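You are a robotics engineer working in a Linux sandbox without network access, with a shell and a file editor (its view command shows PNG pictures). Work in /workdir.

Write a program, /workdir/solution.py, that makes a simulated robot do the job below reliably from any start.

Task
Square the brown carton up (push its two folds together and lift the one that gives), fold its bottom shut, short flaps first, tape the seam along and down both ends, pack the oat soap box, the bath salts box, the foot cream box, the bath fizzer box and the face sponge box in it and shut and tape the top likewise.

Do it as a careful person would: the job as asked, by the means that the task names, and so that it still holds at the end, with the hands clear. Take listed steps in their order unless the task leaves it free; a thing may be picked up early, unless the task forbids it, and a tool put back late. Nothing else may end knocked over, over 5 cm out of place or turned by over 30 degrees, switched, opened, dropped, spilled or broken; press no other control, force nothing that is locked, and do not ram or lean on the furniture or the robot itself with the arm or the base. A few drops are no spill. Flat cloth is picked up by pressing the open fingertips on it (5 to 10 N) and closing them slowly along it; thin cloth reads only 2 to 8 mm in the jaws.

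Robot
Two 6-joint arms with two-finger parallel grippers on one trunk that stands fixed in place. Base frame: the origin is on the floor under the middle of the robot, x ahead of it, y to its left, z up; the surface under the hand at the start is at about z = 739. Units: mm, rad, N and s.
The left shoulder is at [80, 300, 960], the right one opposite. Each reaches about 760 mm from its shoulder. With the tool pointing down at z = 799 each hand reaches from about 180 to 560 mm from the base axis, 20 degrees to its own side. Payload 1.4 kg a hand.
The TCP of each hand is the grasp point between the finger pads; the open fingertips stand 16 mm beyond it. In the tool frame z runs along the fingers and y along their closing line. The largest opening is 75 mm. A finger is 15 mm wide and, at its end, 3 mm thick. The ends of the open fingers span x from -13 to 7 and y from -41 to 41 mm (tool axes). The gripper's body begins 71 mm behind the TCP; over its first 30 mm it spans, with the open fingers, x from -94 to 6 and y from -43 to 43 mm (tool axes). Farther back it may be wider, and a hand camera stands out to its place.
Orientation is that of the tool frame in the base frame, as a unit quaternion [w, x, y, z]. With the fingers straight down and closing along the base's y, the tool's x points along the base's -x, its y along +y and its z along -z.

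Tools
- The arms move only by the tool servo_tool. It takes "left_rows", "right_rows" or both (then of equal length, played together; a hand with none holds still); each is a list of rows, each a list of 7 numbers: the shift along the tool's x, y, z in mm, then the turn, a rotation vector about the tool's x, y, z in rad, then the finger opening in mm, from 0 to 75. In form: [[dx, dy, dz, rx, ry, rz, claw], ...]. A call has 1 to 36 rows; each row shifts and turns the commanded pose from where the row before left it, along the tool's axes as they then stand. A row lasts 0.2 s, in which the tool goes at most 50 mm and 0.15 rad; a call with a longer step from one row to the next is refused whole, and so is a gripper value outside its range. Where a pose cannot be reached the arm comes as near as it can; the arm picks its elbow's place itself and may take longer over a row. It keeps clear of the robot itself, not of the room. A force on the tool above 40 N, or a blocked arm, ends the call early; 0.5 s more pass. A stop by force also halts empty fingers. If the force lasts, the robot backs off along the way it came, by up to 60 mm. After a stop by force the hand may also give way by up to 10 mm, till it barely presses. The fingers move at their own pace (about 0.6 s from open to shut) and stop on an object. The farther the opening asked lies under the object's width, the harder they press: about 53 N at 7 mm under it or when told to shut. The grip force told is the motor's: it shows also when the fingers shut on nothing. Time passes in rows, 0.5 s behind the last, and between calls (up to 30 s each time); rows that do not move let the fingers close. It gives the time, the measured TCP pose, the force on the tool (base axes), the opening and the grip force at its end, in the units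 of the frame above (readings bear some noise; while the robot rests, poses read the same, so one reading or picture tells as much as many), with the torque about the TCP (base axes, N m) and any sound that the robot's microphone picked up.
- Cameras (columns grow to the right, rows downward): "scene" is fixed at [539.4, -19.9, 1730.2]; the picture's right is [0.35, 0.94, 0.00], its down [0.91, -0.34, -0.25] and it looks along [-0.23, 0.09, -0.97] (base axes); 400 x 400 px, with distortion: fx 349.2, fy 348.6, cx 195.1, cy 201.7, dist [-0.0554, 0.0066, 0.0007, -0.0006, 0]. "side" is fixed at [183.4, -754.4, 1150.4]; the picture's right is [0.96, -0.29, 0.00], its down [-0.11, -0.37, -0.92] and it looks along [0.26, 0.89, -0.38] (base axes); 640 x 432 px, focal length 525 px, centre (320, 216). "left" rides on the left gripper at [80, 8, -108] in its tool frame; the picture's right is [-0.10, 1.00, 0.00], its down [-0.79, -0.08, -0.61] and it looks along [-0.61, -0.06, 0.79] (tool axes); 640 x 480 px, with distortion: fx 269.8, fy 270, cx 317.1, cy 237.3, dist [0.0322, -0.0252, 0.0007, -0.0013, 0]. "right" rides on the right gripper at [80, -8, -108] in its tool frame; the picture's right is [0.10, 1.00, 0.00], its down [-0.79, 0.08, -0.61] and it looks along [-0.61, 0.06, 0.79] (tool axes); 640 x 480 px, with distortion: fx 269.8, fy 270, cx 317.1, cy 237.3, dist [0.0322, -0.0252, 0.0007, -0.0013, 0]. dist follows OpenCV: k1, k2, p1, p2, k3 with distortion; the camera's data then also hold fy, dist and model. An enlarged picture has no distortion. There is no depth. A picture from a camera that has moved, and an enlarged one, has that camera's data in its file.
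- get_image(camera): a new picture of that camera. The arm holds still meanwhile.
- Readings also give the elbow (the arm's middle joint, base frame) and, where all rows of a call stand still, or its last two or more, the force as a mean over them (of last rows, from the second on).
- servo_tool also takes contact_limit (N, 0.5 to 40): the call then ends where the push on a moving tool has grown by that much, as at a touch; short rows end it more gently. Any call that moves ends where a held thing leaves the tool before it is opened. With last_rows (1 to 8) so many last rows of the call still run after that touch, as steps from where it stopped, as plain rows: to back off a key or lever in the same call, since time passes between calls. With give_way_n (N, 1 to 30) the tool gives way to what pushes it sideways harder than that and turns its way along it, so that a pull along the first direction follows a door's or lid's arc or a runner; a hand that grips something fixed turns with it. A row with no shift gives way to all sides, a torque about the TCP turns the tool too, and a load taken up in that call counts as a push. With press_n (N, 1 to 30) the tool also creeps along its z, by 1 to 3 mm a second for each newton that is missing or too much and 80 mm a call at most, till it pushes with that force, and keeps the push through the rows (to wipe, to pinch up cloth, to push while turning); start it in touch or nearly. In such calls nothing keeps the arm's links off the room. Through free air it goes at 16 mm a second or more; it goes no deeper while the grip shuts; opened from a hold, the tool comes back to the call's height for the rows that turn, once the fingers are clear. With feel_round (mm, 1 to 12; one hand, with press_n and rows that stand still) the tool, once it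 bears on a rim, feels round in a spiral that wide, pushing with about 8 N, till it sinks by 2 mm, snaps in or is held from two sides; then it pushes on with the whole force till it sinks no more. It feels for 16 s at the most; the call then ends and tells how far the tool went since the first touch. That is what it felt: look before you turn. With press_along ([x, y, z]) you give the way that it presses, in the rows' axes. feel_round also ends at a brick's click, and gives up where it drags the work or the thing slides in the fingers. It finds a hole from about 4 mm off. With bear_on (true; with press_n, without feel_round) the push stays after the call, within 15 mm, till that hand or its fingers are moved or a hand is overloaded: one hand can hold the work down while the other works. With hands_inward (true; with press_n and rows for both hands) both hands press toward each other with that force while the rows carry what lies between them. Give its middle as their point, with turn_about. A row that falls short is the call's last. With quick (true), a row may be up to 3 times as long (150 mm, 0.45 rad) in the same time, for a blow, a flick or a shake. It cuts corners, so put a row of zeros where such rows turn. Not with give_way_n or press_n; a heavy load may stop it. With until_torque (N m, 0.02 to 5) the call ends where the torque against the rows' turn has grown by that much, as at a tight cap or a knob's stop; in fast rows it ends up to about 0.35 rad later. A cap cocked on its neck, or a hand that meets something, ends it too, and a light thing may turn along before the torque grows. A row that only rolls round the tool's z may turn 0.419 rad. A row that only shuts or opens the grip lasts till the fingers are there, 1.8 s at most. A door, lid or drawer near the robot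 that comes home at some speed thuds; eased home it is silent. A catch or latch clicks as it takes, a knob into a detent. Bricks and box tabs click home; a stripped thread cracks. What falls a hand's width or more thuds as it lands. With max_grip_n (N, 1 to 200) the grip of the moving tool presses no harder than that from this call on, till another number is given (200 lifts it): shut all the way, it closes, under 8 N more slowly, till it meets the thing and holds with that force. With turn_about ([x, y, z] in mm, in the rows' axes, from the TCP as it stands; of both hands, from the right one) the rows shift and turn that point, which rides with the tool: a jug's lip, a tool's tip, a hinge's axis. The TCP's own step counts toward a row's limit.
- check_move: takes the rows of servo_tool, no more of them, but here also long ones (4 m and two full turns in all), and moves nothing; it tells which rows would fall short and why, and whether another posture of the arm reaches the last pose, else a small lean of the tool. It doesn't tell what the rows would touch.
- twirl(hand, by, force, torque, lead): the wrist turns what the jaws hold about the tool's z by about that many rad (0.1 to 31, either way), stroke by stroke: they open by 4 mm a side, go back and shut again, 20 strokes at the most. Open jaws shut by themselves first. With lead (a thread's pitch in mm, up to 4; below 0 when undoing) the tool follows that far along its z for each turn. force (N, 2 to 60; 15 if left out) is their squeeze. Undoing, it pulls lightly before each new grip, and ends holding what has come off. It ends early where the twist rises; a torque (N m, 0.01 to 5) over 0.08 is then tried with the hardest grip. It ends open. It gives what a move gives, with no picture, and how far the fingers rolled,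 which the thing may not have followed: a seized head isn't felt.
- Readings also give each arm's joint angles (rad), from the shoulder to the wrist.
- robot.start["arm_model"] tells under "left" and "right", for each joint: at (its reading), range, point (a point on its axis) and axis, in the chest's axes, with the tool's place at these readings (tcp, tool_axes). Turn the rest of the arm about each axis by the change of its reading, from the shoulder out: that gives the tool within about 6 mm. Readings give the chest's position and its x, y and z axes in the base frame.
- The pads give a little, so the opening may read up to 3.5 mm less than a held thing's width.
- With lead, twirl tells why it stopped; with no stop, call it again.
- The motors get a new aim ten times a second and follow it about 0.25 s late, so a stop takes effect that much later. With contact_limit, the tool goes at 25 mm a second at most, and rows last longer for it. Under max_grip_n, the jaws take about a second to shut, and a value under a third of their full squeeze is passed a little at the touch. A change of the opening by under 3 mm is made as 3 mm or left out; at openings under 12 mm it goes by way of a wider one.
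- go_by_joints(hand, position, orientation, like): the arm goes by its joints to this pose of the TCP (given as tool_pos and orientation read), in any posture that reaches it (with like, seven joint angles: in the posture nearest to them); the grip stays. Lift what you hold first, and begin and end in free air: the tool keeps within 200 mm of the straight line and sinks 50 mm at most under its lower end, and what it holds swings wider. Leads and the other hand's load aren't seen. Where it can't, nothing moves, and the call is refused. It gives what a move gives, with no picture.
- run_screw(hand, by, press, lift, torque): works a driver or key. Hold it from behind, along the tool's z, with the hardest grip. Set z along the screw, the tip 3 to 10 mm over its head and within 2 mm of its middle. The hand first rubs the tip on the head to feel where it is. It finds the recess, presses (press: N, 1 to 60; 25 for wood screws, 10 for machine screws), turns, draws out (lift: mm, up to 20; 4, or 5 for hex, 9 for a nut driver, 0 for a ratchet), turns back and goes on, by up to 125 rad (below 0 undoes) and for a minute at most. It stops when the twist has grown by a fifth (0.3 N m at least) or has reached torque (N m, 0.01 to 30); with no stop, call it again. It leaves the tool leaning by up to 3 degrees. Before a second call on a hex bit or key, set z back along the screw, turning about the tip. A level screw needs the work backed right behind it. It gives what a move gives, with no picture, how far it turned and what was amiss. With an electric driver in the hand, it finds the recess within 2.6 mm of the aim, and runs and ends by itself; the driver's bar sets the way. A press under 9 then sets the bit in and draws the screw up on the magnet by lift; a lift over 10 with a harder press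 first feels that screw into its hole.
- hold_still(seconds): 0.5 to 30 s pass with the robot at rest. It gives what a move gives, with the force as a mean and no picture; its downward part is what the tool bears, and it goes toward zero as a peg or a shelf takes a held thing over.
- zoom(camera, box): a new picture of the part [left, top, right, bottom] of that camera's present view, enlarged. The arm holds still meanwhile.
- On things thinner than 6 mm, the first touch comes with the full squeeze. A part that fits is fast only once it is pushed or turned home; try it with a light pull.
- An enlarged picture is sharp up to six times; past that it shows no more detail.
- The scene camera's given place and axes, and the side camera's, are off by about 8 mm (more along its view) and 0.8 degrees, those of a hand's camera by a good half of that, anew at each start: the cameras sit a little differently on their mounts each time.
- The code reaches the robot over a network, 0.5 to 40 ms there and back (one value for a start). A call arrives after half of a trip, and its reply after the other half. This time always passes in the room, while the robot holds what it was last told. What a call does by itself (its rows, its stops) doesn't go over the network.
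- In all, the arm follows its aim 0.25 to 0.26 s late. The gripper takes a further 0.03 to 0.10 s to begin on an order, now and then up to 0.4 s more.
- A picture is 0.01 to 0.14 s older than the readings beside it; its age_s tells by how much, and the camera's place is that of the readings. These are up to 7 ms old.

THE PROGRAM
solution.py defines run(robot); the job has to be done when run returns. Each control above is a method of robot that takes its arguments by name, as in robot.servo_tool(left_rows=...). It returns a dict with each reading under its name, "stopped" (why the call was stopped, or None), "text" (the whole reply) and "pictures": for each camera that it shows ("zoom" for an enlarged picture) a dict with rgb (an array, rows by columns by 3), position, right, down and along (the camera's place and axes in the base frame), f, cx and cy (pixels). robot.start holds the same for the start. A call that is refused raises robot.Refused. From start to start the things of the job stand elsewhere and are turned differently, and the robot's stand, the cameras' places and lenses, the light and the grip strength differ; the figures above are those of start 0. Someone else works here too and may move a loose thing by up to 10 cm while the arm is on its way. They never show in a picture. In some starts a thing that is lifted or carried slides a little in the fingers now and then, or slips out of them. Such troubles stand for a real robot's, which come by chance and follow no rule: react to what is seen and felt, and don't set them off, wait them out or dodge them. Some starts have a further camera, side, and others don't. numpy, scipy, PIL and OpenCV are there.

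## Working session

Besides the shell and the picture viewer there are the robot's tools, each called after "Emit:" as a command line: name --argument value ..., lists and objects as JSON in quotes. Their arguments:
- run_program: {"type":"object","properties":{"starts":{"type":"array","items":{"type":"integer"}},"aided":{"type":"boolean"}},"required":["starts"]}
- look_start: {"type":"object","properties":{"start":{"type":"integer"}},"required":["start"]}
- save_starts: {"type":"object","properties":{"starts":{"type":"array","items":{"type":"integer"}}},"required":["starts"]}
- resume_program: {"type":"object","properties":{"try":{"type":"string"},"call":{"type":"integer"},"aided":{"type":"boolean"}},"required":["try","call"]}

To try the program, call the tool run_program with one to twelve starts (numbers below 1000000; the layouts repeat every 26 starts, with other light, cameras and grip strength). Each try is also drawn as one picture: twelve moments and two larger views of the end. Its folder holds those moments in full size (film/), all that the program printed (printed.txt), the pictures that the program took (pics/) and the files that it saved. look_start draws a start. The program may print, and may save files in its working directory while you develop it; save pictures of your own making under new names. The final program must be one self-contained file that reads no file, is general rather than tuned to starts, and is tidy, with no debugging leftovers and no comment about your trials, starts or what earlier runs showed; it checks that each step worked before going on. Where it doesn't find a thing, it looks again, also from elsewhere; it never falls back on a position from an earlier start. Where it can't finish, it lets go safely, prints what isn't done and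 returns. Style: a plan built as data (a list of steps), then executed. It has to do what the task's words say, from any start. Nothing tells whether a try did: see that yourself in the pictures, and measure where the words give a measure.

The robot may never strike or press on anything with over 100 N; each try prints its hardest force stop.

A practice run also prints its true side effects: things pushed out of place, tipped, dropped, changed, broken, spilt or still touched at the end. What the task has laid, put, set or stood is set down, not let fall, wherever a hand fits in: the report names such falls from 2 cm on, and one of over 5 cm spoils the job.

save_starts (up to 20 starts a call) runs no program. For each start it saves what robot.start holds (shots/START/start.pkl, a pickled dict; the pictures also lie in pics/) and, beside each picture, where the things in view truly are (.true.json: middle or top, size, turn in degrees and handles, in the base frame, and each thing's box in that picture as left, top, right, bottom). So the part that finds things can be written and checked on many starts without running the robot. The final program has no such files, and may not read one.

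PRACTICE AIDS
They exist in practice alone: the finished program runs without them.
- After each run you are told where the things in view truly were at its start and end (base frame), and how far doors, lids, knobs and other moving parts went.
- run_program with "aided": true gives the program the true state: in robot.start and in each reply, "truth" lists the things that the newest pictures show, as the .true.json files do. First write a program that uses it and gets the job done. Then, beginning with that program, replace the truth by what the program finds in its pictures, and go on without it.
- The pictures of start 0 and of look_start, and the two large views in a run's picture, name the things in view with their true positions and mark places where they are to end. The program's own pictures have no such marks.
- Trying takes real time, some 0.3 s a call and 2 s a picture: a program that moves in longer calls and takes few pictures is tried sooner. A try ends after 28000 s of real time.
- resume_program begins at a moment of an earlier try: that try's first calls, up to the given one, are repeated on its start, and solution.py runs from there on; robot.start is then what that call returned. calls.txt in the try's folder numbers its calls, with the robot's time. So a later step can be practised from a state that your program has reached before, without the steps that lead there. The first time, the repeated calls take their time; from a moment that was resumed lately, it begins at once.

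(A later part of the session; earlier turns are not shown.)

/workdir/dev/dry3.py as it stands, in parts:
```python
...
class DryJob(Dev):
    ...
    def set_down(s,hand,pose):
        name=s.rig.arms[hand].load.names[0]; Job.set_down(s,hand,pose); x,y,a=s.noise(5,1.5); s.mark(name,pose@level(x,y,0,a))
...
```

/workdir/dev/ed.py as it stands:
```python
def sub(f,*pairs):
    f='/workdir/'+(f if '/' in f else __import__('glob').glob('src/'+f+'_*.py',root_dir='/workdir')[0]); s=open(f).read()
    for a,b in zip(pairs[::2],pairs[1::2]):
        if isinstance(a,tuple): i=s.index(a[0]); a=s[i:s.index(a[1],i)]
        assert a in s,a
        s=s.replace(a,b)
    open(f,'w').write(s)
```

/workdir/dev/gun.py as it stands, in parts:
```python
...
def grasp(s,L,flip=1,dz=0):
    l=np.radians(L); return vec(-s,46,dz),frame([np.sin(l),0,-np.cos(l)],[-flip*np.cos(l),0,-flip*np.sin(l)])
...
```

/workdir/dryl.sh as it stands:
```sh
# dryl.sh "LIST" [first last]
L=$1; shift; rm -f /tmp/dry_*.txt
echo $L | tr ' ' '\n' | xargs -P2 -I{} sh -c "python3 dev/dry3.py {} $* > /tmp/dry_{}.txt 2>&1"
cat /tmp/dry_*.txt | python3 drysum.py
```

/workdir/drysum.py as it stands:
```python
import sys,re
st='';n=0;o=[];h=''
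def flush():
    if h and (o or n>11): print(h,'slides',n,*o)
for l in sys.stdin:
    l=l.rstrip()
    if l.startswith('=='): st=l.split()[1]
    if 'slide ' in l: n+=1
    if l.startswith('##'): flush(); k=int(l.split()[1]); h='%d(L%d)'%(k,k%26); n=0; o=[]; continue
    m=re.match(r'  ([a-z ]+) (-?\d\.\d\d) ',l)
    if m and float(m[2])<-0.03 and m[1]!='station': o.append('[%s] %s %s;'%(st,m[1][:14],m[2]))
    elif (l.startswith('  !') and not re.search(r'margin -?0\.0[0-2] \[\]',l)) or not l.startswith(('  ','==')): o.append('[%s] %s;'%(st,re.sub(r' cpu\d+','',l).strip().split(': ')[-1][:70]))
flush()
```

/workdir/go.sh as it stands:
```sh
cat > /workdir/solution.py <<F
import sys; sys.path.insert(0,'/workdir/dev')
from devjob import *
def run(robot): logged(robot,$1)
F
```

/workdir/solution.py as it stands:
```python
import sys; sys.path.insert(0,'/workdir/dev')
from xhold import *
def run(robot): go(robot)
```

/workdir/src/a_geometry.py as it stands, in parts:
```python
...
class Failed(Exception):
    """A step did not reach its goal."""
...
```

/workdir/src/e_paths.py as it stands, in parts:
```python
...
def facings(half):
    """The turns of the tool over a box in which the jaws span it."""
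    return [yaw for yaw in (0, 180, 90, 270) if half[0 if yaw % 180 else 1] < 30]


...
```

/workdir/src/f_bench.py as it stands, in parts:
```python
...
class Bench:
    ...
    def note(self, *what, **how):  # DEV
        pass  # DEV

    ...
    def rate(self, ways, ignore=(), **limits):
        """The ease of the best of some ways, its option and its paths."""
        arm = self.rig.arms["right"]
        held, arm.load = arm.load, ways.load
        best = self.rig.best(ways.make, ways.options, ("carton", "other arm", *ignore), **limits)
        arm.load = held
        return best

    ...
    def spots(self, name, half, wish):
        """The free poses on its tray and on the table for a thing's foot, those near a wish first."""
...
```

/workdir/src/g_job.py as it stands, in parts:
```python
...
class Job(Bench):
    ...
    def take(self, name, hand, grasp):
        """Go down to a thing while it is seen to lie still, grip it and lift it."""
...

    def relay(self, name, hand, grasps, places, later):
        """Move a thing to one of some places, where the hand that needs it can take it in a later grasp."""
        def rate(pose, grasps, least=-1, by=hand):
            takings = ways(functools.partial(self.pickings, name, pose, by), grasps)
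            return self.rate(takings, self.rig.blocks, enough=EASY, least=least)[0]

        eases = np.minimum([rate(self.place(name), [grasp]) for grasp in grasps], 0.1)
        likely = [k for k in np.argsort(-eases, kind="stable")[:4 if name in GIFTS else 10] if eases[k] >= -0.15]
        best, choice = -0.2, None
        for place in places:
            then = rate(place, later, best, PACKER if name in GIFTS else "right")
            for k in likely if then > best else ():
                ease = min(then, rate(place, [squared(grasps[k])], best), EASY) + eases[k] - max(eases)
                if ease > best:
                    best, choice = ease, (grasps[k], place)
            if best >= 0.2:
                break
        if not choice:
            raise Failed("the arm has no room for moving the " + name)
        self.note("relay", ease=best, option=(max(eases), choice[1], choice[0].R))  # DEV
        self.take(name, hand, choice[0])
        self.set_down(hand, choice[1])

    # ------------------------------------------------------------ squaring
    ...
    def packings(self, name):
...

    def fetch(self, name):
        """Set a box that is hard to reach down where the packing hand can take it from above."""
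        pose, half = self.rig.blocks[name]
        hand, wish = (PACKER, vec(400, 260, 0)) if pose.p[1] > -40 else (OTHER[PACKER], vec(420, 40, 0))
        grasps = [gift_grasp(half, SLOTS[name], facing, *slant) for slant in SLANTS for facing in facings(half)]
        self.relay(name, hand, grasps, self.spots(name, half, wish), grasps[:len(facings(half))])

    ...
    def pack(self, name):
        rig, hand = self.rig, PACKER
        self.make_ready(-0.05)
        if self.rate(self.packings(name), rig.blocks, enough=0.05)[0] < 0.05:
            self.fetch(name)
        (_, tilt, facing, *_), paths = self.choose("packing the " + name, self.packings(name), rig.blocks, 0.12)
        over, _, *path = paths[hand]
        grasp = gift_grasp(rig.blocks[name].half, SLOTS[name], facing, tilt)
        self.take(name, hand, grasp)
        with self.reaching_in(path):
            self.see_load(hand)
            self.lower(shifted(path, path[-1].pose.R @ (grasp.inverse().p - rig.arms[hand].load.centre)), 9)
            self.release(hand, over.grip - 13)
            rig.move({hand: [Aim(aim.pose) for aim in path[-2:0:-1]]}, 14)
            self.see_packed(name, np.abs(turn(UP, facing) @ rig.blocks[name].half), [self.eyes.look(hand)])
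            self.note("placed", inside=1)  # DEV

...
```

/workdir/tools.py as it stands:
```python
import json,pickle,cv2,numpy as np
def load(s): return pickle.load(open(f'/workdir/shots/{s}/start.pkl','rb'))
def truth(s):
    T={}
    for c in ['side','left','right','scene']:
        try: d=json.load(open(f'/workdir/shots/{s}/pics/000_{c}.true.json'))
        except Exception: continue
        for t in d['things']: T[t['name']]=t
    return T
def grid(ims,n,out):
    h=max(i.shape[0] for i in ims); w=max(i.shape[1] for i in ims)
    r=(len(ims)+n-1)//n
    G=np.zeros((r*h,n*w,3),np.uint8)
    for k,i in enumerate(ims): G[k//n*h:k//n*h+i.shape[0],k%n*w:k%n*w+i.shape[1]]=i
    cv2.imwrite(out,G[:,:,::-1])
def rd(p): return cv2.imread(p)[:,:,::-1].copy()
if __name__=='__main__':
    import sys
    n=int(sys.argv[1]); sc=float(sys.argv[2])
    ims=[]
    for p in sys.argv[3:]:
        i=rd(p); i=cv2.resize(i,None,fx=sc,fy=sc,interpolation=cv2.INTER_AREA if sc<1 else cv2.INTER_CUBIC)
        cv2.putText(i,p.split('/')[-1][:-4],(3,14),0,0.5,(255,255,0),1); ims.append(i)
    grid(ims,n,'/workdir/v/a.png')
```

```bash
cd /workdir && cat src/f_bench.py; cat dev/dry3.py
```

```text
from e_paths import *

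# ---------------------------------------------------------------- what is on the table

SURVEY = [(-0.03, 0.13, 2.53, -0.35, 1.13, 1.62), (-0.01, 0.46, 1.95, 0.53, 0.68, 1.43),
          (1.0, 0.56, 0.96, 1.33, 1.82, 1.69), (0.84, 0.83, 0.83, 1.18, 1.72, -0.83),
          (0.89, -0.08, 2.62, 0, 2.41, -1.8), (0.24, 0.25, 1.26, 1.36, 1.21, -1.45)]
EASY = 0.25
MOVES = vec(*itertools.product(range(-270, 181, 30), range(-240, 241, 40), range(-88, 89, 8)))
NUDGES = vec(*itertools.product((0, 15, -15), (0, 10, -10, 20, -20), (0, 4, -4)))
Ways = namedtuple("Ways", "make options load", defaults=(NO_LOAD,))
Ways.__doc__ = "The paths make(*option) that would do a thing, with this load in the right hand."


def ways(make, *choices, load=NO_LOAD):
    return Ways(make, list(itertools.product(*choices)), load)


def together(left, right, match=lambda a, b: True):
    options = [pair for pair in itertools.product(left.options, right.options) if match(*pair)]
    return Ways(lambda a, b: {**left.make(*a), **right.make(*b)}, options)


def inside(block, area):
    """How far a block keeps from the edges of the one that it stands on."""
    at = area.pose.inverse() @ block.pose
    return (area.half - np.abs(at.p) - np.abs(at.R) @ block.half)[:2].min()


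class Bench:
    """Keeps track of the things on the table, and chooses places and paths among them."""

    def __init__(self, robot):
        self.rig = Rig(robot)
        self.eyes = Eyes(self.rig)
        self.table = self.height = self.carton = self.gun = self.gun_home = None
        self.guesses, self.chosen, self.packed = [], [], {}

    def note(self, *what, **how):  # DEV
        pass  # DEV

    def survey(self):
        rig, eyes, height = self.rig, self.eyes, 739
        rig.blocks = {"table": Block(Pose((900, 0, 750)), vec(750, 1200, 80)),
                      "leaflet": Block(Pose((800, 0, 850)), vec(240, 900, 400)),
                      "wall": Block(Pose((400, 580, 1000)), vec(900, 200, 900))}
        rig.park("right", "left")
        views = [eyes.look("scene", vec(520, y, height), 560) for y in (-330, 0, 330)]
        more = []
        for h, target in (("left", vec(470, 330, height)), ("right", vec(430, -520, height))):
            for q in SURVEY:
                rig.travel(h, Aim(tool_pose(h, q), 75))
                more.append(eyes.look(h))
            eyes.peer(h, target, 390)
            views.append(eyes.look(h))
            rig.park(h)
            views.append(eyes.look(h))
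        self.height = eyes.calibrate(views + more, height)
        self.note("survey", views=views + more)  # DEV
        self.table = table = find_table(views + more, self.height)
        rig.blocks = {"table": table, "leaflet": find_leaflet(views, table),
                      "wall": Block(table.pose @ Pose((0, table.half[1] + 200, 0)), vec(1500, 200, 1500))}
        self.take_inventory(views)

    def take_inventory(self, views):
        blocks, table = self.rig.blocks, self.table
        self.gun = table.pose @ Pose(table.half * (0, -0.8, 1))
        self.see_gun(views)
        self.gun_home = self.gun
        blocks["tape tray"] = find_tray(views, (170, 335, 12), self.gun @ Pose((-140, 50, -29)))
        spots = [spot(views, name, table, 22, 30, self.screens()) for name in GIFTS]
        places = [place for place, amount in spots if amount > 0.3]
        middle = np.median(places or [table.pose @ (table.half * (-0.5, 0.6, 1)) + 22 * UP], 0)
        close = self.eyes.watch(middle, hands=["left"])
        blocks["gift tray"] = tray = find_tray(views + close, (190, 280, 12), Pose(middle - 16 * UP))
        for name in GIFTS:
            blocks[name] = Block(tray.pose, GIFTS[name] / 2)
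            self.see_gift(name, views + close)
        x, y, _ = (tray.pose.p + self.gun @ HANDLE) / 2
        self.guesses = [lying(level(x, y, self.height + 7, heading(self.gun @ HUB - tray.pose.p)), 0)]
        self.see_carton(views)

    def trays(self):
        return [block for name, block in self.rig.blocks.items() if name.endswith("tray")]

    def screens(self):
        return [block for name, block in self.rig.blocks.items()
                if name in ("leaflet", "tape gun", "handle", "carton")]

    def seek(self, what, find, place, views):
        """Find a thing in the given views, else in new ones of its place and of those beside it."""
        places = [place + y * self.table.pose.R[:, 1] for y in (0, 130, -130)]
        others = (outlook(at) for at in places for outlook in (self.eyes.watch, self.eyes.overlook))
        for views in itertools.chain([views] if views else [], others):
            found = find(views, NEAR) or find(views, FAR)
            self.note(what, views=views, found=found)  # DEV
            if found:
                return found
        raise Failed("the %s is not to be seen" % what)

    def see_gun(self, views=None):
        def find(views, reach):
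            return find_gun(views, self.table, self.gun if self.gun_home and reach == NEAR else None)
        self.mark("tape gun", self.seek("tape gun", find, self.gun @ HUB, views))

    def see_gift(self, name, views=None):
        blocks = self.rig.blocks
        x, y, _ = place = blocks[name].pose.p
        sizes = [np.roll(2 * blocks[name].half, k) for k in range(1 if views else 3)]

        def find(views, reach):
            area = self.table if reach == FAR else Block(Pose((x, y, self.height)), vec(60, 60, 0))
            return find_gift(views, area, name, sizes, blocks["gift tray"], self.screens())
        blocks[name] = self.seek(name, find, place, views)

    def see(self, name, views=None):
        """Find the tape gun or a box again; gives its pose."""
        if name in GIFTS:
            self.see_gift(name, views)
        else:
            self.see_gun(views)
        return self.place(name)

    def place(self, name):
        return self.rig.blocks[name].pose if name in GIFTS else self.gun

    def mark(self, name, pose):
        blocks = self.rig.blocks
        if name in GIFTS:
            blocks[name] = blocks[name]._replace(pose=pose)
        else:
            self.gun = pose
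            blocks.update(gun_blocks(pose))

    def see_packed(self, name, half, views):
        """Note where a box lies in the carton's frame, if its edges show near where it should."""
        frame, tracer = self.carton.pose, Tracer(views, None, self.carton.panels()[:8])
        due = frame @ Pose((0, 36 * SLOTS[name].side, FLOOR + self.base(name) + half[2]))
        pose, support = tracer.locate(solid(2 * half), due, 20, range(-12, 13, 4), 4)
        self.note(name, views=views, found=pose, option=support)  # DEV
        if support < 0.45:
            raise Failed("the %s does not show in the carton" % name)
        self.packed[name] = Block(frame.inverse() @ pose, half)
        self.rig.blocks.pop(name, None)

    def see_lost(self, name):
        """Look for a box in the carton, and else beside it."""
        carton, sizes = self.carton, [np.roll(GIFTS[name], k) for k in range(3)]
        self.eyes.peer(PACKER, carton.pose.p, 380, (0, 25))
        views = [self.eyes.look(PACKER), *self.eyes.watch(carton.pose.p)]
        floor = Block(carton.pose @ Pose((FLOOR + self.base(name) - 7) * UP), vec(100, 65, 0))
        box = find_gift(views, floor, name, sizes, None, carton.panels()[:8])
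        self.note(name, views=views, found=box)  # DEV
        if box:
            self.packed[name] = box._replace(pose=carton.pose.inverse() @ box.pose)
            self.rig.blocks.pop(name, None)
        else:
            self.see_gift(name)

    def base(self, name):
        """How high over the carton's floor a box is to rest."""
        under = self.packed.get(SLOTS[name].under)
        return 2 * under.half[2] if under else 0

    def see_load(self, hand, is_resting=False):
        """Measure how a load has shifted and swung in the fingers; tells whether it is seen to sit well."""
        arm, tool = self.rig.arms[hand], self.rig.pose(hand)
        name, view = arm.load.names[0], self.eyes.look(hand)
        view.free[:] = np.inf
        half, pivot = self.rig.blocks[name].half, arm.load.centre * (is_resting and name in GIFTS)

        def held(x):
            return tool @ Pose(pivot + x[:3], turn(EY, x[3])) @ Pose(-pivot) @ arm.load.grasp.inverse()

        if name in GIFTS:
            x = Tracer([view], name).refine(lambda x: [Block(held(x), half)], (7, 1, 2, 6 - 4 * is_resting))
        else:
            x = fit_reel(view, held, vec(7, 1.5, 7 * is_resting, 6 - 2 * is_resting))
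        self.note("load", option="unseen" if x is None else tuple(x.round(1)), views=[view])  # DEV
        if x is None:
            return False
        arm.load = load(name, half, held(x * (1, 0, 1, 1)).inverse() @ tool)
        return norm(x[:3]) < (14 if name in GIFTS else 30)

    def see_carton(self, views=None):
        """Find the carton in whichever of the guessed states fits best."""
        def find(views, reach):
            tracer = Tracer(views)
            for yaw in (0, 90, -90, 180) if reach == FAR and self.guesses[0].below else [0]:
                fits = [find_carton(tracer, guess.moved((0, 0, yaw)), reach) for guess in self.guesses]
                carton, support = max(fits, key=lambda fit: fit[1])
                self.supports = [fit[1] for fit in fits]  # DEV
                if support > 0.48:
                    return carton.at(carton.pose) if yaw else carton
        self.expect(self.seek("carton", find, self.guesses[0].pose.p, views))

    def expect(self, carton, *others):
        self.carton, self.guesses = carton, [carton, *others]
        self.rig.blocks["carton"] = carton.bounds()

    def rate(self, ways, ignore=(), **limits):
        """The ease of the best of some ways, its option and its paths."""
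        arm = self.rig.arms["right"]
        held, arm.load = arm.load, ways.load
        best = self.rig.best(ways.make, ways.options, ("carton", "other arm", *ignore), **limits)
        arm.load = held
        return best

    def choose(self, purpose, ways, ignore=(), enough=EASY + 0.1, least=-0.15):
        """The option and the paths of the best of some ways."""
        ease, option, paths = self.rate(ways, ignore, least=least, enough=enough)
        self.note(purpose, ease=ease, option=option)  # DEV
        if not paths:
            raise Failed("the arms have no room for " + purpose)
        self.chosen = [option]
        return option, paths

    def room(self, block, own=("carton",), overhang=0):
        """How far a block on the table is from its edge, from other things and from a hand at the gun."""
        points = stretches([block]).mean(1)
        balls = np.column_stack([points, np.zeros(len(points))])
        others = [Block(b.pose, b.half + {"leaflet": 0, "handle": (20, 20, 60)}.get(name, 60 * UP))
                  for name, b in self.rig.blocks.items() if name not in ("table", *own)]
        return min(inside(block, self.table) + overhang, *(block_gap(balls, other) for other in others + ROBOT_BLOCKS))

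    def spots(self, name, half, wish):
        """The free poses on its tray and on the table for a thing's foot, those near a wish first."""
        tray, table = "gift tray" if name in GIFTS else "tape tray", self.table
        block = self.rig.blocks[tray]
        places = [(block.pose @ Pose((x, y, 1)), tray) for x in (0, -28, 28) for y in range(-110, 111, 22)]
        places += [(table.pose @ Pose(table.half * (-1, 0, 1) + (x, y, 0)), None)
                   for x in range(75, 400, 45) for y in range(-520, 521, 26)]
        for place, under in sorted(places, key=lambda spot: norm((spot[0].p - wish)[:2]) + 150 * (not spot[1]))[:180]:
            for yaw in range(0, 360, 15 if name in GIFTS else 5):
                foot = Block(place @ level(*half * UP, yaw), half)
                if (not under or inside(foot, block) > 20) and self.room(foot, (name, "handle", under)) > 25:
                    yield foot.pose

    def station(self, carton, needs, space=lambda carton: [carton]):
        """A place near a carton's with room for space(carton), where needs(carton) can be done."""
        def cost(move):
            return 0.08 * move.any() + norm(move * (1, 1, 2)) / 3000 + max(0, 410 - carton.pose.p[0] - move[0]) / 1500

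        overhang = 45 if carton.below else 0 if carton.is_upright else 55
        best, chosen, found = -0.4, ZERO, carton
        between = MOVES + self.rig.random.uniform(0.3, 0.7, 3) * (30, 40, 8)
        for moves in (MOVES, NUDGES, between, NUDGES):
            if moves is between and best + cost(chosen) > 0.14:
                break
            for move in sorted(moves + chosen * (moves is NUDGES), key=cost):
                least = best + cost(move)
                if least >= EASY:
                    break
                moved = carton.moved(move)
                room = min(self.room(state.bounds(), overhang=overhang) for state in space(moved))
                ease = min(EASY, (room + 8 * carton.is_flat) / 80)
                for need in needs(carton.at(moved.pose)) if ease > least else ():
                    ease = min(ease, self.rate(need, ["table"], enough=ease, least=least)[0])
                    if ease <= least:
                        break
                if ease > least:
                    best, chosen, found = ease - cost(move), move, moved
        self.note("station", ease=best, option=(*found.pose.p[:2], heading(found.pose.R[:, 0]), apart(found.pose, carton.pose)))  # DEV
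        return found
"""dry3.py STARTS(comma) step step ...: offline run from a calibrated survey"""
import sys,os; os.environ['DRY']='1'; sys.path[:0]=['/workdir/dev','/workdir','/workdir/src']
from devjob import *
import tools,traceback
import g_job
g_job.bare_spots=lambda *a:0; g_job.bare_spots.contrasts=0
class Refused(Exception): pass
class Dry:
    Refused=Refused
    def __init__(s,n): s.S=s.start=tools.load(n%26); s.t=0; s.saved=None; s.seen=set()
    def rep(s,**k):
        r=dict(s.S,text='clock:',pictures={},clock=s.t,stopped=None); r.update(k)
        for h,a in s.rig.arms.items():
            P=tool_pose(h,a.joints()); q=Rotation.from_matrix(P.R).as_quat(); F=a.aim.force
            r[h+'_tool_pos']=list(P.p); r[h+'_orientation']=[q[3],*q[:3]]; r[h+'_width']=max(a.aim.grip,22 if a.load.weight else 3); r[h+'_force']=list(-F)
        return r
    def servo_tool(s,max_grip_n=None,**k):
        s.t+=.2*max(len(v) for v in k.values())+.5
        for h,a in s.rig.arms.items():
            m=a.solve(a.aim.pose)[1]; B=[k for k,b in [*enumerate(ROBOT_BLOCKS),*s.rig.blocks.items()] if k not in('carton','table','tape gun','handle',*GIFTS) and block_gap(a.balls(a.joints()),b)[0]<3]
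            w=(h,*[f.lineno for f in traceback.extract_stack() if 'g_job' in f.filename])
            if h+'_rows' in k and (m<.01 or B) and w not in s.seen: print('  !',w,'margin %.2f'%m,B); s.seen.add(w)
        if max_grip_n:
            h=list(k)[0][:-5]; a=s.rig.arms[h].aim; B=[b for n,b in s.rig.blocks.items() if n in GIFTS and norm(b.pose.p-a.pose.p)<40]
            if not B and a.grip==0: return s.rep()|{h+'_width':22}
            if B and a.grip==0: return s.rep()|{h+'_width':2*B[0].half[np.abs(a.pose.R[:,1]@B[0].pose.R).argmax()]}
        return s.rep()
    def hold_still(s,seconds): s.t+=seconds; return s.rep()
    def go_by_joints(s,**k): return s.rep()
    def get_image(s,camera): return s.rep(pictures={camera:s.S['pictures'][camera]})
    def zoom(s,camera,box): return s.rep(pictures={'zoom':s.S['pictures'][camera]})
class DryJob(Dev):
    rnd=None
    def noise(s,mm,deg): return vec(*s.rnd.normal(0,(mm,mm,deg))) if s.rnd else ZERO
    def carry(s,*a): Job.carry(s,*a); s.stir=3
    def set_down(s,hand,pose):
        name=s.rig.arms[hand].load.names[0]; Job.set_down(s,hand,pose); x,y,a=s.noise(5,1.5); s.mark(name,pose@level(x,y,0,a))
    def see_gun(s,views=None): s.mark('tape gun',s.gun)
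    def see_gift(s,name,views=None): pass
    def see_load(s,*a): return 0
    def roll(s,*a): return Job.roll(s,*a) or 1
    def see_packed(s,n,box,views=None): s.packed[n]=Block(Pose((0,50*SLOTS[n].side,-25)),GIFTS[n]/2); s.rig.blocks.pop(n,0)
    def see_carton(s,views=None): views or s.eyes.watch(s.carton.pose.p); k=getattr(s,'stir',1); s.stir=1; s.expect(s.carton.moved(s.noise(1.7*k,.5*k)))
def world(n):
    f='/workdir/cal/w%d.pkl'%n
    if not os.path.exists(f) and n>12:
        d=pickle.loads(records(sorted(glob.glob('/workdir/runs/*_start%d/state3.pkl'%n))[-1])[1][1]); B=d['rig'].blocks
        V=records(sorted(glob.glob('/workdir/runs/*_start%d/views.pkl'%n))[-1])[0]; B['table']=d['table']=tb=find_table(V[1],d['height']); B['wall']=Block(tb.pose@Pose((0,tb.half[1]+200,0)),vec(1500,200,1500))
        pickle.dump((B,dict(table=tb,height=d['height'],gun=d['gun'],gun_home=d['gun'],gifts={k:B[k].pose for k in GIFTS},flat=d['carton'].flat)),open(f,'wb'))
    if not os.path.exists(f):
        if n<13: V,T,e,z,m=pickle.load(open('/workdir/cal/%d.pkl'%n,'rb'))
        else:
            S=tools.load(n); T=tools.truth(n); z=T['brown carton']['foot_top_z'][0]; rg=Rig(Dry(n)); bl=np.vstack([a.balls(a.joints())[0] for a in rg.arms.values()]); V=[View(c,S['pictures'][c],bl).masked() for c in ('scene','scene','left','right')]
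        tb=find_table(V,z); P=lambda k:level(*T[k]['centre'],T[k]['yaw'])
        B={'table':tb,'leaflet':find_leaflet(V[1:4]+V[10:12]+V[18:],tb),'wall':Block(tb.pose@Pose((0,tb.half[1]+200,0)),vec(1500,200,1500))}
        for k in ('gift tray','tape tray'): B[k]=Block(P(k),vec(*T[k]['size'])/2)
        G=T['red tape gun']; gun=level(*G['handles'][0],G['yaw'])@Pose((233,-33,0))
        pickle.dump((B,dict(table=tb,height=z,gun=gun,gun_home=gun,gifts={k:P(k) for k in GIFTS},flat=P('brown carton')@Pose((75,0,z+7-T['brown carton']['centre'][2])))),open(f,'wb'))
    return pickle.load(open(f,'rb'))
def job(n):
    j=DryJob(Dry(n)); j.rig.blocks,d=world(n%26); j.__dict__.update(d); j.expect(lying(j.flat,0)); j.see_gun()
    for k in GIFTS: j.rig.blocks[k]=Block(j.gifts[k],GIFTS[k]/2)
    if n>25:
        r=j.rnd=np.random.default_rng(n); j.rig.random=np.random.default_rng(n); B=j.rig.blocks; dz=r.uniform(-9,9)+740-j.height
        for k in B: B[k]=Block(B[k].pose+dz*UP+r.normal(0,8 if k=='leaflet' else 2,3)*(1,1,0),B[k].half)
        j.table=B['table']; j.height+=dz; j.gun=j.gun_home=j.gun+dz*UP; j.see_gun(); j.expect(lying(j.flat+dz*UP,0))
        for a in j.rig.arms.values(): a.offsets=np.radians(r.uniform(-1,1,6)*(.5,.5,.5,3.5,3,3))
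    for a in j.rig.arms.values(): a.aim=Aim(a.pose_at(PARKED),75); a.command=a.aim.pose
    return j
if __name__=='__main__':
    for n in map(int,sys.argv[1].split(',')):
        print('#####',n); j=job(n)
        try: j.do(*(list(map(int,sys.argv[2:])) or [1]),tries=1)
        except Stop: pass
def why(rig,paths,ignore=('carton','table')):
    for h,P in paths.items():
        o=[]
        for a in P:
            q,m=rig.arms[h].solve(a.pose); b=rig.arms[h].balls(q,a.grip); lim=np.minimum(q-JOINT_LOW,JOINT_HIGH-q)
            C=[(m-.05,'j%d'%lim.argmin() if lim.min()<=m else 'reach')]+[(block_gap(b[:,6:],k)[0]/25,'near%d'%i) for i,k in enumerate(a.near)]+[(block_gap(b,k)[0]/60,str(n)[:6]) for n,k in [*enumerate(ROBOT_BLOCKS),*rig.blocks.items()] if n not in ignore]
            o.append('%.2f:%s'%min(C))
        print('   ',h,*o)
```

View /workdir/v/a.png

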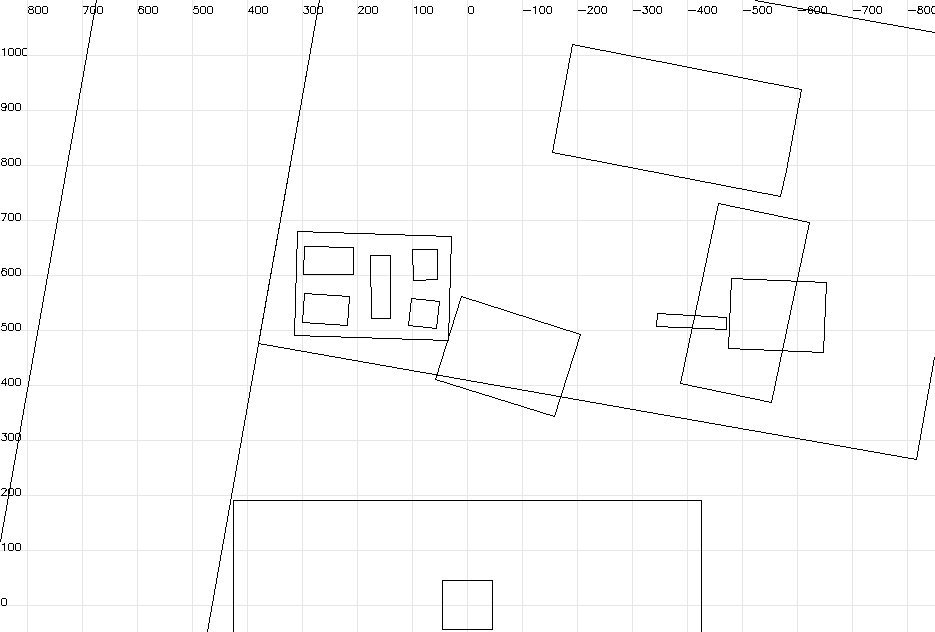

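```bash
cd /workdir && cat dev/ed.py && python3 - <<'E'
import sys; sys.path.insert(0,'dev')
from ed import *
sub('g','''    def relay(self, name, hand, grasps, places, later):
        """Move a thing to one of some places, where the hand that needs it can take it in a later grasp."""''','''    def relay(self, name, hand, grasps, places, later, least=-0.2):
        """Move a thing to one of some places, if the hand that needs it can take it there in a later grasp."""''',
'''        best, choice = -0.2, None
        for place in places:''','''        best, choice = least, None
        for place in places:''',
'''        if not choice:
            raise Failed("the arm has no room for moving the " + name)
        self.note("relay", ease=best, option=(max(eases), choice[1], choice[0].R))  # DEV
        self.take(name, hand, choice[0])
        self.set_down(hand, choice[1])
''','''        if choice:
            self.note("relay", ease=best, option=(max(eases), choice[1], choice[0].R))  # DEV
            self.take(name, hand, choice[0])
            self.set_down(hand, choice[1])
''',
'''    def fetch(self, name):''','''    def fetch(self, name, least):''',
'''self.spots(name, half, wish), grasps[:len(facings(half))])''','''self.spots(name, half, wish), grasps[:len(facings(half))], least)''',
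'''        if self.rate(self.packings(name), rig.blocks, enough=0.05)[0] < 0.05:
            self.fetch(name)
''','''        ease = self.rate(self.packings(name), rig.blocks, least=-0.25, enough=0.05)[0]
        if ease < 0.05:
            self.fetch(name, ease + 0.05)
''')
E
sed -i 's/def see_load(s,\*a): return 0/def see_load(s,*a): return True/' dev/dry3.py; cat src/b_motion.py
```

```text
def sub(f,*pairs):
    f='/workdir/'+(f if '/' in f else __import__('glob').glob('src/'+f+'_*.py',root_dir='/workdir')[0]); s=open(f).read()
    for a,b in zip(pairs[::2],pairs[1::2]):
        if isinstance(a,tuple): i=s.index(a[0]); a=s[i:s.index(a[1],i)]
        assert a in s,a
        s=s.replace(a,b)
    open(f,'w').write(s)
from a_geometry import *
import sys  # DEV

# ---------------------------------------------------------------- motion

Aim = namedtuple("Aim", "pose grip force near", defaults=(None, ZERO, ()))
Aim.__doc__ = """A tool pose, the finger opening, the force to put on the work there,
and the blocks that nothing but shut fingertips may touch."""
Load = namedtuple("Load", "names grasp balls weight centre contact")
Load.__doc__ = """What a hand carries: the names of its blocks, the tool's pose on it, and in the
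tool frame the balls that fill it, its weight's centre and the point that does the work."""
NO_LOAD = Load((), Pose(), np.zeros((0, 4)), 0, ZERO, TIP)
DOWN = axes(-UP, -EX)
TURNS = [turn(UP, way) @ turn(EY, -lean) @ turn(UP, roll - way) @ DOWN
         for lean in range(0, 76, 15)
         for way in np.linspace(0, 360, max(1, round(22 * sin(lean))), endpoint=False)
         for roll in range(0, 360, 30)]
PARKED = vec(0.1, -0.7, 2.1, 1.15, 1.57, 0)


def tip_at(point, R):
    return Pose(point - R @ TIP, R)


def shifted(path, by):
    return [aim._replace(pose=aim.pose + by) for aim in path]


class Arm:
    """One arm. Its poses are true ones; its joint angles and its command are the motors'."""

    def __init__(self, hand):
        self.hand = hand
        self.base, self.offsets = Pose(), np.zeros(6)
        self.aim = self.command = None
        self.load, self.push, self.astray = NO_LOAD, ZERO, False

    def pose_at(self, q):
        return self.base @ tool_pose(self.hand, q + self.offsets)

    def solve(self, pose):
        """Joint angles for a pose, and how far (rad) they are from any limit."""
        q, margin = joints(self.hand, self.base.inverse() @ pose)
        q -= self.offsets
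        return q, min(margin, *(q - JOINT_LOW).tolist(), *(JOINT_HIGH - q).tolist())

    def joints(self):
        return self.solve(self.aim.pose)[0]

    def yielding(self, aim):
        """The joint angles under whose command the soft joints come to rest at the aim."""
        q = self.solve(aim.pose)[0]
        torque = joint_torque(self.hand, q + self.offsets, self.load.contact, aim.force)
        torque += joint_torque(self.hand, q + self.offsets, self.load.centre, UP * self.load.weight)
        return np.clip(q + torque / JOINT_STIFFNESS, JOINT_LOW, JOINT_HIGH)

    def balls(self, q, grip=None):
        grip = self.aim.grip if grip is None else grip
        carried = np.vstack([hand_balls(self.hand, grip), self.load.balls])
        balls = arm_balls(self.hand, np.atleast_2d(q) + self.offsets, carried)
        balls[..., :3] = self.base @ balls[..., :3]
        return balls


class Rig:
    """The robot, its last readings and the blocks that its arms keep clear of."""

    berth, doubted = 10, ()

    def __init__(self, robot):
        self.robot = robot
        self.reading = robot.start
        self.arms = {h: Arm(h) for h in SIDE}
        self.blocks = {}
        self.sounds = []
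        self.random = np.random.default_rng(0)
        self.take_stock()

    def take_stock(self, *hands):
        """Take the measured poses for the commanded ones, till those can be set anew."""
        for h in hands or SIDE:
            arm = self.arms[h]
            arm.command, arm.astray = self.read_pose(h), True
            arm.aim = Aim(self.pose(h), 0 if arm.load.weight else min(75, max(0, self.width(h))))

    def read_pose(self, hand):
        w, x, y, z = self.reading[hand + "_orientation"]
        return Pose(self.reading[hand + "_tool_pos"], Rotation.from_quat([x, y, z, w]).as_matrix())

    def angles(self, hand):
        return joints(hand, self.read_pose(hand))[0]

    def pose(self, hand):
        return self.arms[hand].pose_at(self.angles(hand))

    def width(self, hand):
        return self.reading[hand + "_width"]

    def force(self, hand):
        return vec(*self.reading.get(hand + "_mean force", self.reading[hand + "_force"]))

    def wait(self, seconds):
        self.reading = self.robot.hold_still(seconds=seconds)

    def move(self, paths, speed=25, rest=0):
        """Lead the hands through lists of aims, together, at so many mm a row."""
        paths = {h: [p] if isinstance(p, Aim) else p for h, p in paths.items()}
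        tracks = {h: [self.arms[h].aim] for h in paths}
        for i in range(max(map(len, paths.values()))):
            legs, count = {}, 1
            for h, path in paths.items():
                a, b = tracks[h][-1], path[min(i, len(path) - 1)]
                legs[h] = a, b
                contact = self.arms[h].load.contact
                count = max(count, norm(b.pose.p - a.pose.p) / speed, norm(b.force - a.force) / 4,
                            norm(b.pose @ contact - a.pose @ contact) / speed,
                            norm(turn_vector(a.pose.R.T @ b.pose.R)) / min(0.13, speed / 150))
            count = int(np.ceil(count - 1e-6))
            for h, (a, b) in legs.items():
                pivot = Pose(self.arms[h].load.contact)
                tracks[h] += [Aim((a.pose @ pivot).toward(b.pose @ pivot, t) @ pivot.inverse(),
                                  a.grip if b.grip is None else b.grip,
                                  a.force + (b.force - a.force) * t)
                              for t in np.arange(1, count + 1) / count]
        steps = [{h: track[k] for h, track in tracks.items()}
                 for k in range(1, len(tracks[next(iter(tracks))]))]
        self.play(steps + steps[-1:] * rest)

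    def play(self, steps, **options):
        rows, origins = {h: [] for h in steps[0]}, []
        for k, step in enumerate(steps):
            commands = {h: tool_pose(h, self.arms[h].yielding(aim)) for h, aim in step.items()}
            jumps = [self.arms[h].command.inverse() @ c for h, c in commands.items()]
            count = 1 + int(max(max(norm(j.p) / 49, norm(turn_vector(j.R)) / 0.147) for j in jumps))
            origins += [k] * count
            for h, aim in step.items():
                arm = self.arms[h]
                first = arm.command
                for t in np.arange(1, count + 1) / count:
                    command = first.toward(commands[h], t)
                    row = arm.command.inverse() @ command
                    rows[h].append([float(v) for v in (*row.p, *turn_vector(row.R), aim.grip)])
                    arm.command, arm.aim, arm.push = command, aim, aim.force
        aims = {h: arm.aim for h, arm in self.arms.items()}
        for k in range(0, len(origins), 36):
            self.reading = self.robot.servo_tool(**{h + "_rows": r[k:k + 36] for h, r in rows.items()}, **options)
            self.sounds += re.findall(r"\w+", str(self.reading.get("heard", "")))
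            self.berth = min(20, self.berth + 3 * ("meet the robot's body" in self.reading["text"]))
            trouble = self.reading["stopped"]
            for h, arm in self.arms.items():
                arm.astray |= h + " hand out of reach" in self.reading["text"]
                if arm.load.weight and (self.width(h) < 12 or h + " hand): the held thing left" in str(trouble)):
                    trouble, arm.load = "the %s has slipped from the fingers" % arm.load.names[0], NO_LOAD
            if self.reading["stopped"]:
                self.take_stock()
            if idle := re.search(r"row (\d+).*the held thing left", str(trouble)):
                return self.play([{**aims, **step} for step in steps[origins[k + int(idle[1]) - 1]:]], **options)
            if trouble:
                raise Failed(trouble)

    def resync(self, hand):
        """A stop or a row that falls short changes the robot's command; bring that back to the one kept here."""
        arm = self.arms[hand]
        off = norm(arm.aim.pose.p - self.pose(hand).p)
        if arm.astray or off > 9:
            x, y, z, w = Rotation.from_matrix(arm.command.R).as_quat().tolist()
            try:
                self.reading = self.robot.go_by_joints(hand=hand, position=arm.command.p.tolist(),
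                                                       orientation=[w, x, y, z])
                self.syncs = getattr(self, "syncs", []) + [(hand[0], arm.astray, round(off), round(norm(arm.aim.pose.p - self.pose(hand).p)))]  # DEV
                arm.astray = False
            except self.robot.Refused:
                print("  >> refused", hand, arm.astray, round(off), str(sys.exc_info()[1])[:80])  # DEV
                if arm.astray or off > 22:
                    self.take_stock(hand)

    def shift(self, hand, by, **options):
        aim = self.arms[hand].aim
        self.move({hand: Aim(aim.pose + by, aim.grip)}, **options)

    def grip(self, hand, opening, force=200):
        self.play([{hand: self.arms[hand].aim._replace(grip=opening)}] * 3, max_grip_n=force)

    def lag(self, hand, aim):
        contact = self.arms[hand].load.contact
        return aim.pose @ contact - self.pose(hand) @ contact

    def steer(self, hand, path, speed, limit=28):
        """Follow a path aim by aim, making up for where the soft arm comes to rest; gives the last lag."""
        trim = ZERO
        for aim in path:
            self.move({hand: aim._replace(pose=aim.pose + trim)}, speed, rest=1)
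            lag = self.lag(hand, aim)
            if norm(lag) > limit:
                raise Failed("the %s hand has met something on its way" % hand)
            push = aim.force / max(norm(aim.force), 1)
            trim = np.clip(trim + 0.7 * (lag - push * (lag @ push)), -12, 12)
        return lag

    def lead(self, paths, speed):
        """Follow paths with a thing between both hands' tips, squeezing along the line between them."""
        trims, swing = {h: ZERO for h in SIDE}, np.eye(3)
        for pair in zip(*(paths[h] for h in SIDE)):
            aims = dict(zip(SIDE, pair))
            self.move({h: aim._replace(pose=aim.pose + trims[h], force=swing @ aim.force)
                       for h, aim in aims.items()}, speed, rest=1)
            lags = {h: self.lag(h, aim) * (1, 1, 0) for h, aim in aims.items()}
            line = pair[0].pose @ TIP - pair[1].pose @ TIP
            askew = lags["left"] - lags["right"]
            trims = {h: np.clip(trims[h] + 0.5 * (lags[h] - s * unit(line) * (askew @ unit(line)) / 2), -30, 30)
                     for h, s in SIDE.items()}
            swing = turn(UP, heading(line - askew) - heading(line))
            self.lags = getattr(self, "lags", [])[-20:] + ["%d,%d/%d,%d" % (*lags["left"][:2], *lags["right"][:2])]  # DEV
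            if max(map(norm, lags.values())) > 45 or askew @ unit(line) > 24:
                raise Failed("the fingertips have slipped")

    def gaps(self, hand, q, grip=None, ignore=()):
        """Clearance (mm) of the arm at each of the joint angles."""
        balls = self.arms[hand].balls(q, grip)
        ignore = (*ignore, *self.arms[hand].load.names)
        blocks = ROBOT_BLOCKS + [b for name, b in self.blocks.items() if name not in ignore]
        gaps = [block_gap(balls, block) for block in blocks]
        gaps.append(block_gap(balls[:, :-LINK_BALLS], Block(Pose(SHOULDER * (1, SIDE[hand], 1)), vec(55, 55, 55))))
        if "other arm" not in ignore:
            other = self.arms[OTHER[hand]]
            gaps.append(ball_gap(balls, other.balls(other.joints())) - 10)
        return np.min(gaps, 0)

    def ease(self, paths, ignore=(), beat=-np.inf):
        """How easily the paths can be followed; below zero they cannot.

        An ignored other arm is taken to be on its own path, or else parked.
        """
        score, angles = 1, {}
        for h, path in paths.items():
            angles[h] = []
            for aim in path:
                q, margin = self.arms[h].solve(aim.pose)
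                score = min(score, margin - 0.05)
                if score <= beat:
                    return score
                angles[h].append(q)
        for h, path in paths.items():
            for aim, q in zip(path, angles[h]):
                if aim.near and score > beat:
                    balls = self.arms[h].balls(q, aim.grip)[:, 0 if aim.grip else FINGERTIP_BALLS:]
                    score = min(score, *(block_gap(balls, block)[0] / 25 for block in aim.near))
        if score <= beat:
            return score
        grips = {h: max(a.grip or 0 for a in path) for h, path in paths.items()}
        commands = {h: [(self.arms[h].yielding(aim) if aim.force.any() else q) - self.arms[h].offsets
                        for aim, q in zip(path, angles[h])] for h, path in paths.items()}
        balls = {h: arm.balls(angles[h] + commands[h], grips[h]) if h in paths else arm.balls(PARKED)
                 for h, arm in self.arms.items()}
        if "other arm" in ignore:
            score = min(score, (ball_gap(*balls.values()).min() - 8) / 50)
        for h in paths:
            score = min(score, self.gaps(h, angles[h], grips[h], ignore).min() / 60,
                        (block_gap(balls[h], ROBOT_BLOCKS[0]).min() - self.berth) / 30)
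        return score

    def best(self, make, options, ignore=(), enough=np.inf, least=-np.inf):
        """The easiest of the paths that make(*option) gives: (ease, option, paths).

        An option that has just failed counts as barely possible, and as less with each failure.
        """
        best = (least, None, None)
        for option in options:
            paths = make(*option)
            score = self.ease(paths, ignore, best[0]) if paths else least
            if self.doubted and score > best[0] and str(option) in self.doubted:
                score = min(score, 0.1) - 0.04 * self.doubted.count(str(option))
            if score > best[0]:
                best = (score, option, paths)
            if score >= enough:
                break
        return best

    def route(self, hand, goal, grip, ignore):
        """Joint angles that lead from the arm's aim to the goal through free air."""
        arm = self.arms[hand]
        first = arm.joints()
        ends = np.array([first, goal])
        weight = vec(450, 450, 400, 250, 200, 130) + 150 * bool(arm.load.weight > 3)
        end_gaps = self.gaps(hand, ends, grip, ignore)

        def margin(q):
            return arm.solve(arm.pose_at(q))[1]

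        def free(a, b, room):
            q = np.linspace(a, b, int(norm((b - a) * weight) / 20) + 2)
            away = norm((q[:, None] - ends) * weight)
            needed = np.minimum(room, (end_gaps - 3 + 0.1 * away).min(1))
            return (all((self.gaps(hand, q[k::3], grip, ignore) >= needed[k::3]).all() for k in (1, 0, 2)[:len(q)])
                    and min(map(margin, q)) > min(0.2, *map(margin, ends)) - 0.1)

        def length(way):
            return norm(np.diff(way, axis=0) * weight).sum()

        low, high = JOINT_LOW + vec(.2, .8, .7, .25, .3, .25), JOINT_HIGH - vec(.2, .2, .2, .25, .3, .25)
        for room, spread in ((35, 0.5), (25, 0.8), (15, 1.2), (8, 1.2)):
            ways = [ends]
            for _ in range(300):
                size = spread * self.random.uniform(0.2, 1)
                common = self.random.normal(0, size, 6)
                shares = [(0.5,), (0.1, 0.9), (0, 1), (0.1,), (0.9,)][self.random.integers(5)]
                vias = [first + (goal - first) * t + common + self.random.normal(0, size / 3, 6)
                        for t in shares]
                ways.append(np.array([first, *np.clip(vias, low, high), goal]))
            for way in sorted(ways, key=length):
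                if all(free(a, b, room) for a, b in zip(way, way[1:])):
                    return way
        raise Failed("no free way for the %s arm" % hand)

    def travel(self, hand, aim, ignore=(), speed=40):
        """Go to an aim round everything known."""
        self.resync(hand)
        arm = self.arms[hand]
        grip = arm.aim.grip if aim.grip is None else aim.grip
        way = self.route(hand, arm.solve(aim.pose)[0], grip, ignore)
        for a, b in zip(way, way[1:]):
            p, R, _ = forward(hand, np.linspace(a, b, 9))
            rows = max(norm(np.diff(p + R @ arm.load.contact, axis=0)).max() / speed,
                       norm(np.diff(p, axis=0)).max() / speed,
                       norm(turn_vector(np.swapaxes(R[:-1], 1, 2) @ R[1:])).max() / 0.125,
                       np.abs(b - a).max() / 8 / 0.2) * 8.4
            self.move({hand: [Aim(arm.pose_at(q), grip) for q in np.linspace(a, b, int(rows) + 2)[1:]]}, speed, rest=1)
            self.resync(hand)

    def park(self, *hands):
        for h in hands or SIDE:
            if norm(self.arms[h].joints() - PARKED) > 0.02:
                self.travel(h, Aim(self.arms[h].pose_at(PARKED)))

    def withdraw(self):
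        """Ease off whatever the hands press on, and raise them till they are clear."""
        paths = {}
        for h, arm in self.arms.items():
            paths[h] = [Aim(arm.aim.pose + -15 * arm.push / max(norm(arm.push), 1), arm.aim.grip)]
            while len(paths[h]) < 11 and self.gaps(h, arm.solve(paths[h][-1].pose)[0], None, ["other arm"]) < 15:
                higher = paths[h][-1].pose.back(8) + 14 * UP
                if arm.solve(higher)[1] < 0:
                    break
                paths[h].append(Aim(higher, arm.aim.grip))
        self.move(paths, 12)
```

```bash
cd /workdir && (sh dryl.sh "3 0" > /tmp/dl.txt 2>&1; cat /tmp/dl.txt | cut -c1-220 | head -60)
```

```text
0(L0) slides 8 [1] squaring -0.07;
3(L3) slides 10 [2] ! ('left', 675, 352, 301, 131) margin 0.28 ['gift tray'];
```

```bash
cd /workdir && cp -r src old/src119 && sh go.sh "0,None,6" && cat solution.py && cat lg.sh last.sh dsum.sh
```

```text
import sys; sys.path.insert(0,'/workdir/dev')
from devjob import *
def run(robot): logged(robot,0,None,6)
# lg.sh RUN FROMSTEP [TOSTEP] [exclude]
sed -n "/^== $2 /,/^== ${3:-99} /p" runs/$1/log.txt | grep -vE "head pan|${4:-lags|roll |station}" | cut -c1-135
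#!/bin/bash
# usage: last.sh ncols scale [pattern]
D=$(ls -d /workdir/runs/* | sort -V | tail -1); echo $D
python3 /workdir/tools.py $1 $2 $(ls $D/pics/*.png | grep -v '/000_' | grep -E "${3:-.}")
cat /tmp/dA.txt /tmp/dB.txt | python3 -c "
import sys,re
st='';n=0
for l in sys.stdin:
    l=l.rstrip()
    if l.startswith('=='): st=l.split()[1]; t=l
    if 'slide ' in l: n+=1
    if l.startswith('##'): print('slides',n,'\n'+l,end=' '); n=0; continue
    m=re.match(r'  ([a-z ]+) (-?\d\.\d\d) ',l)
    if l.startswith('  !') or (m and float(m[2])<0.03 and m[1]!='station') or not l.startswith(('  ','==')) or 'File' in l: print('[%s]'%st,re.sub(r' cpu\d+','',l).strip()[:100],end='; ')
"
```

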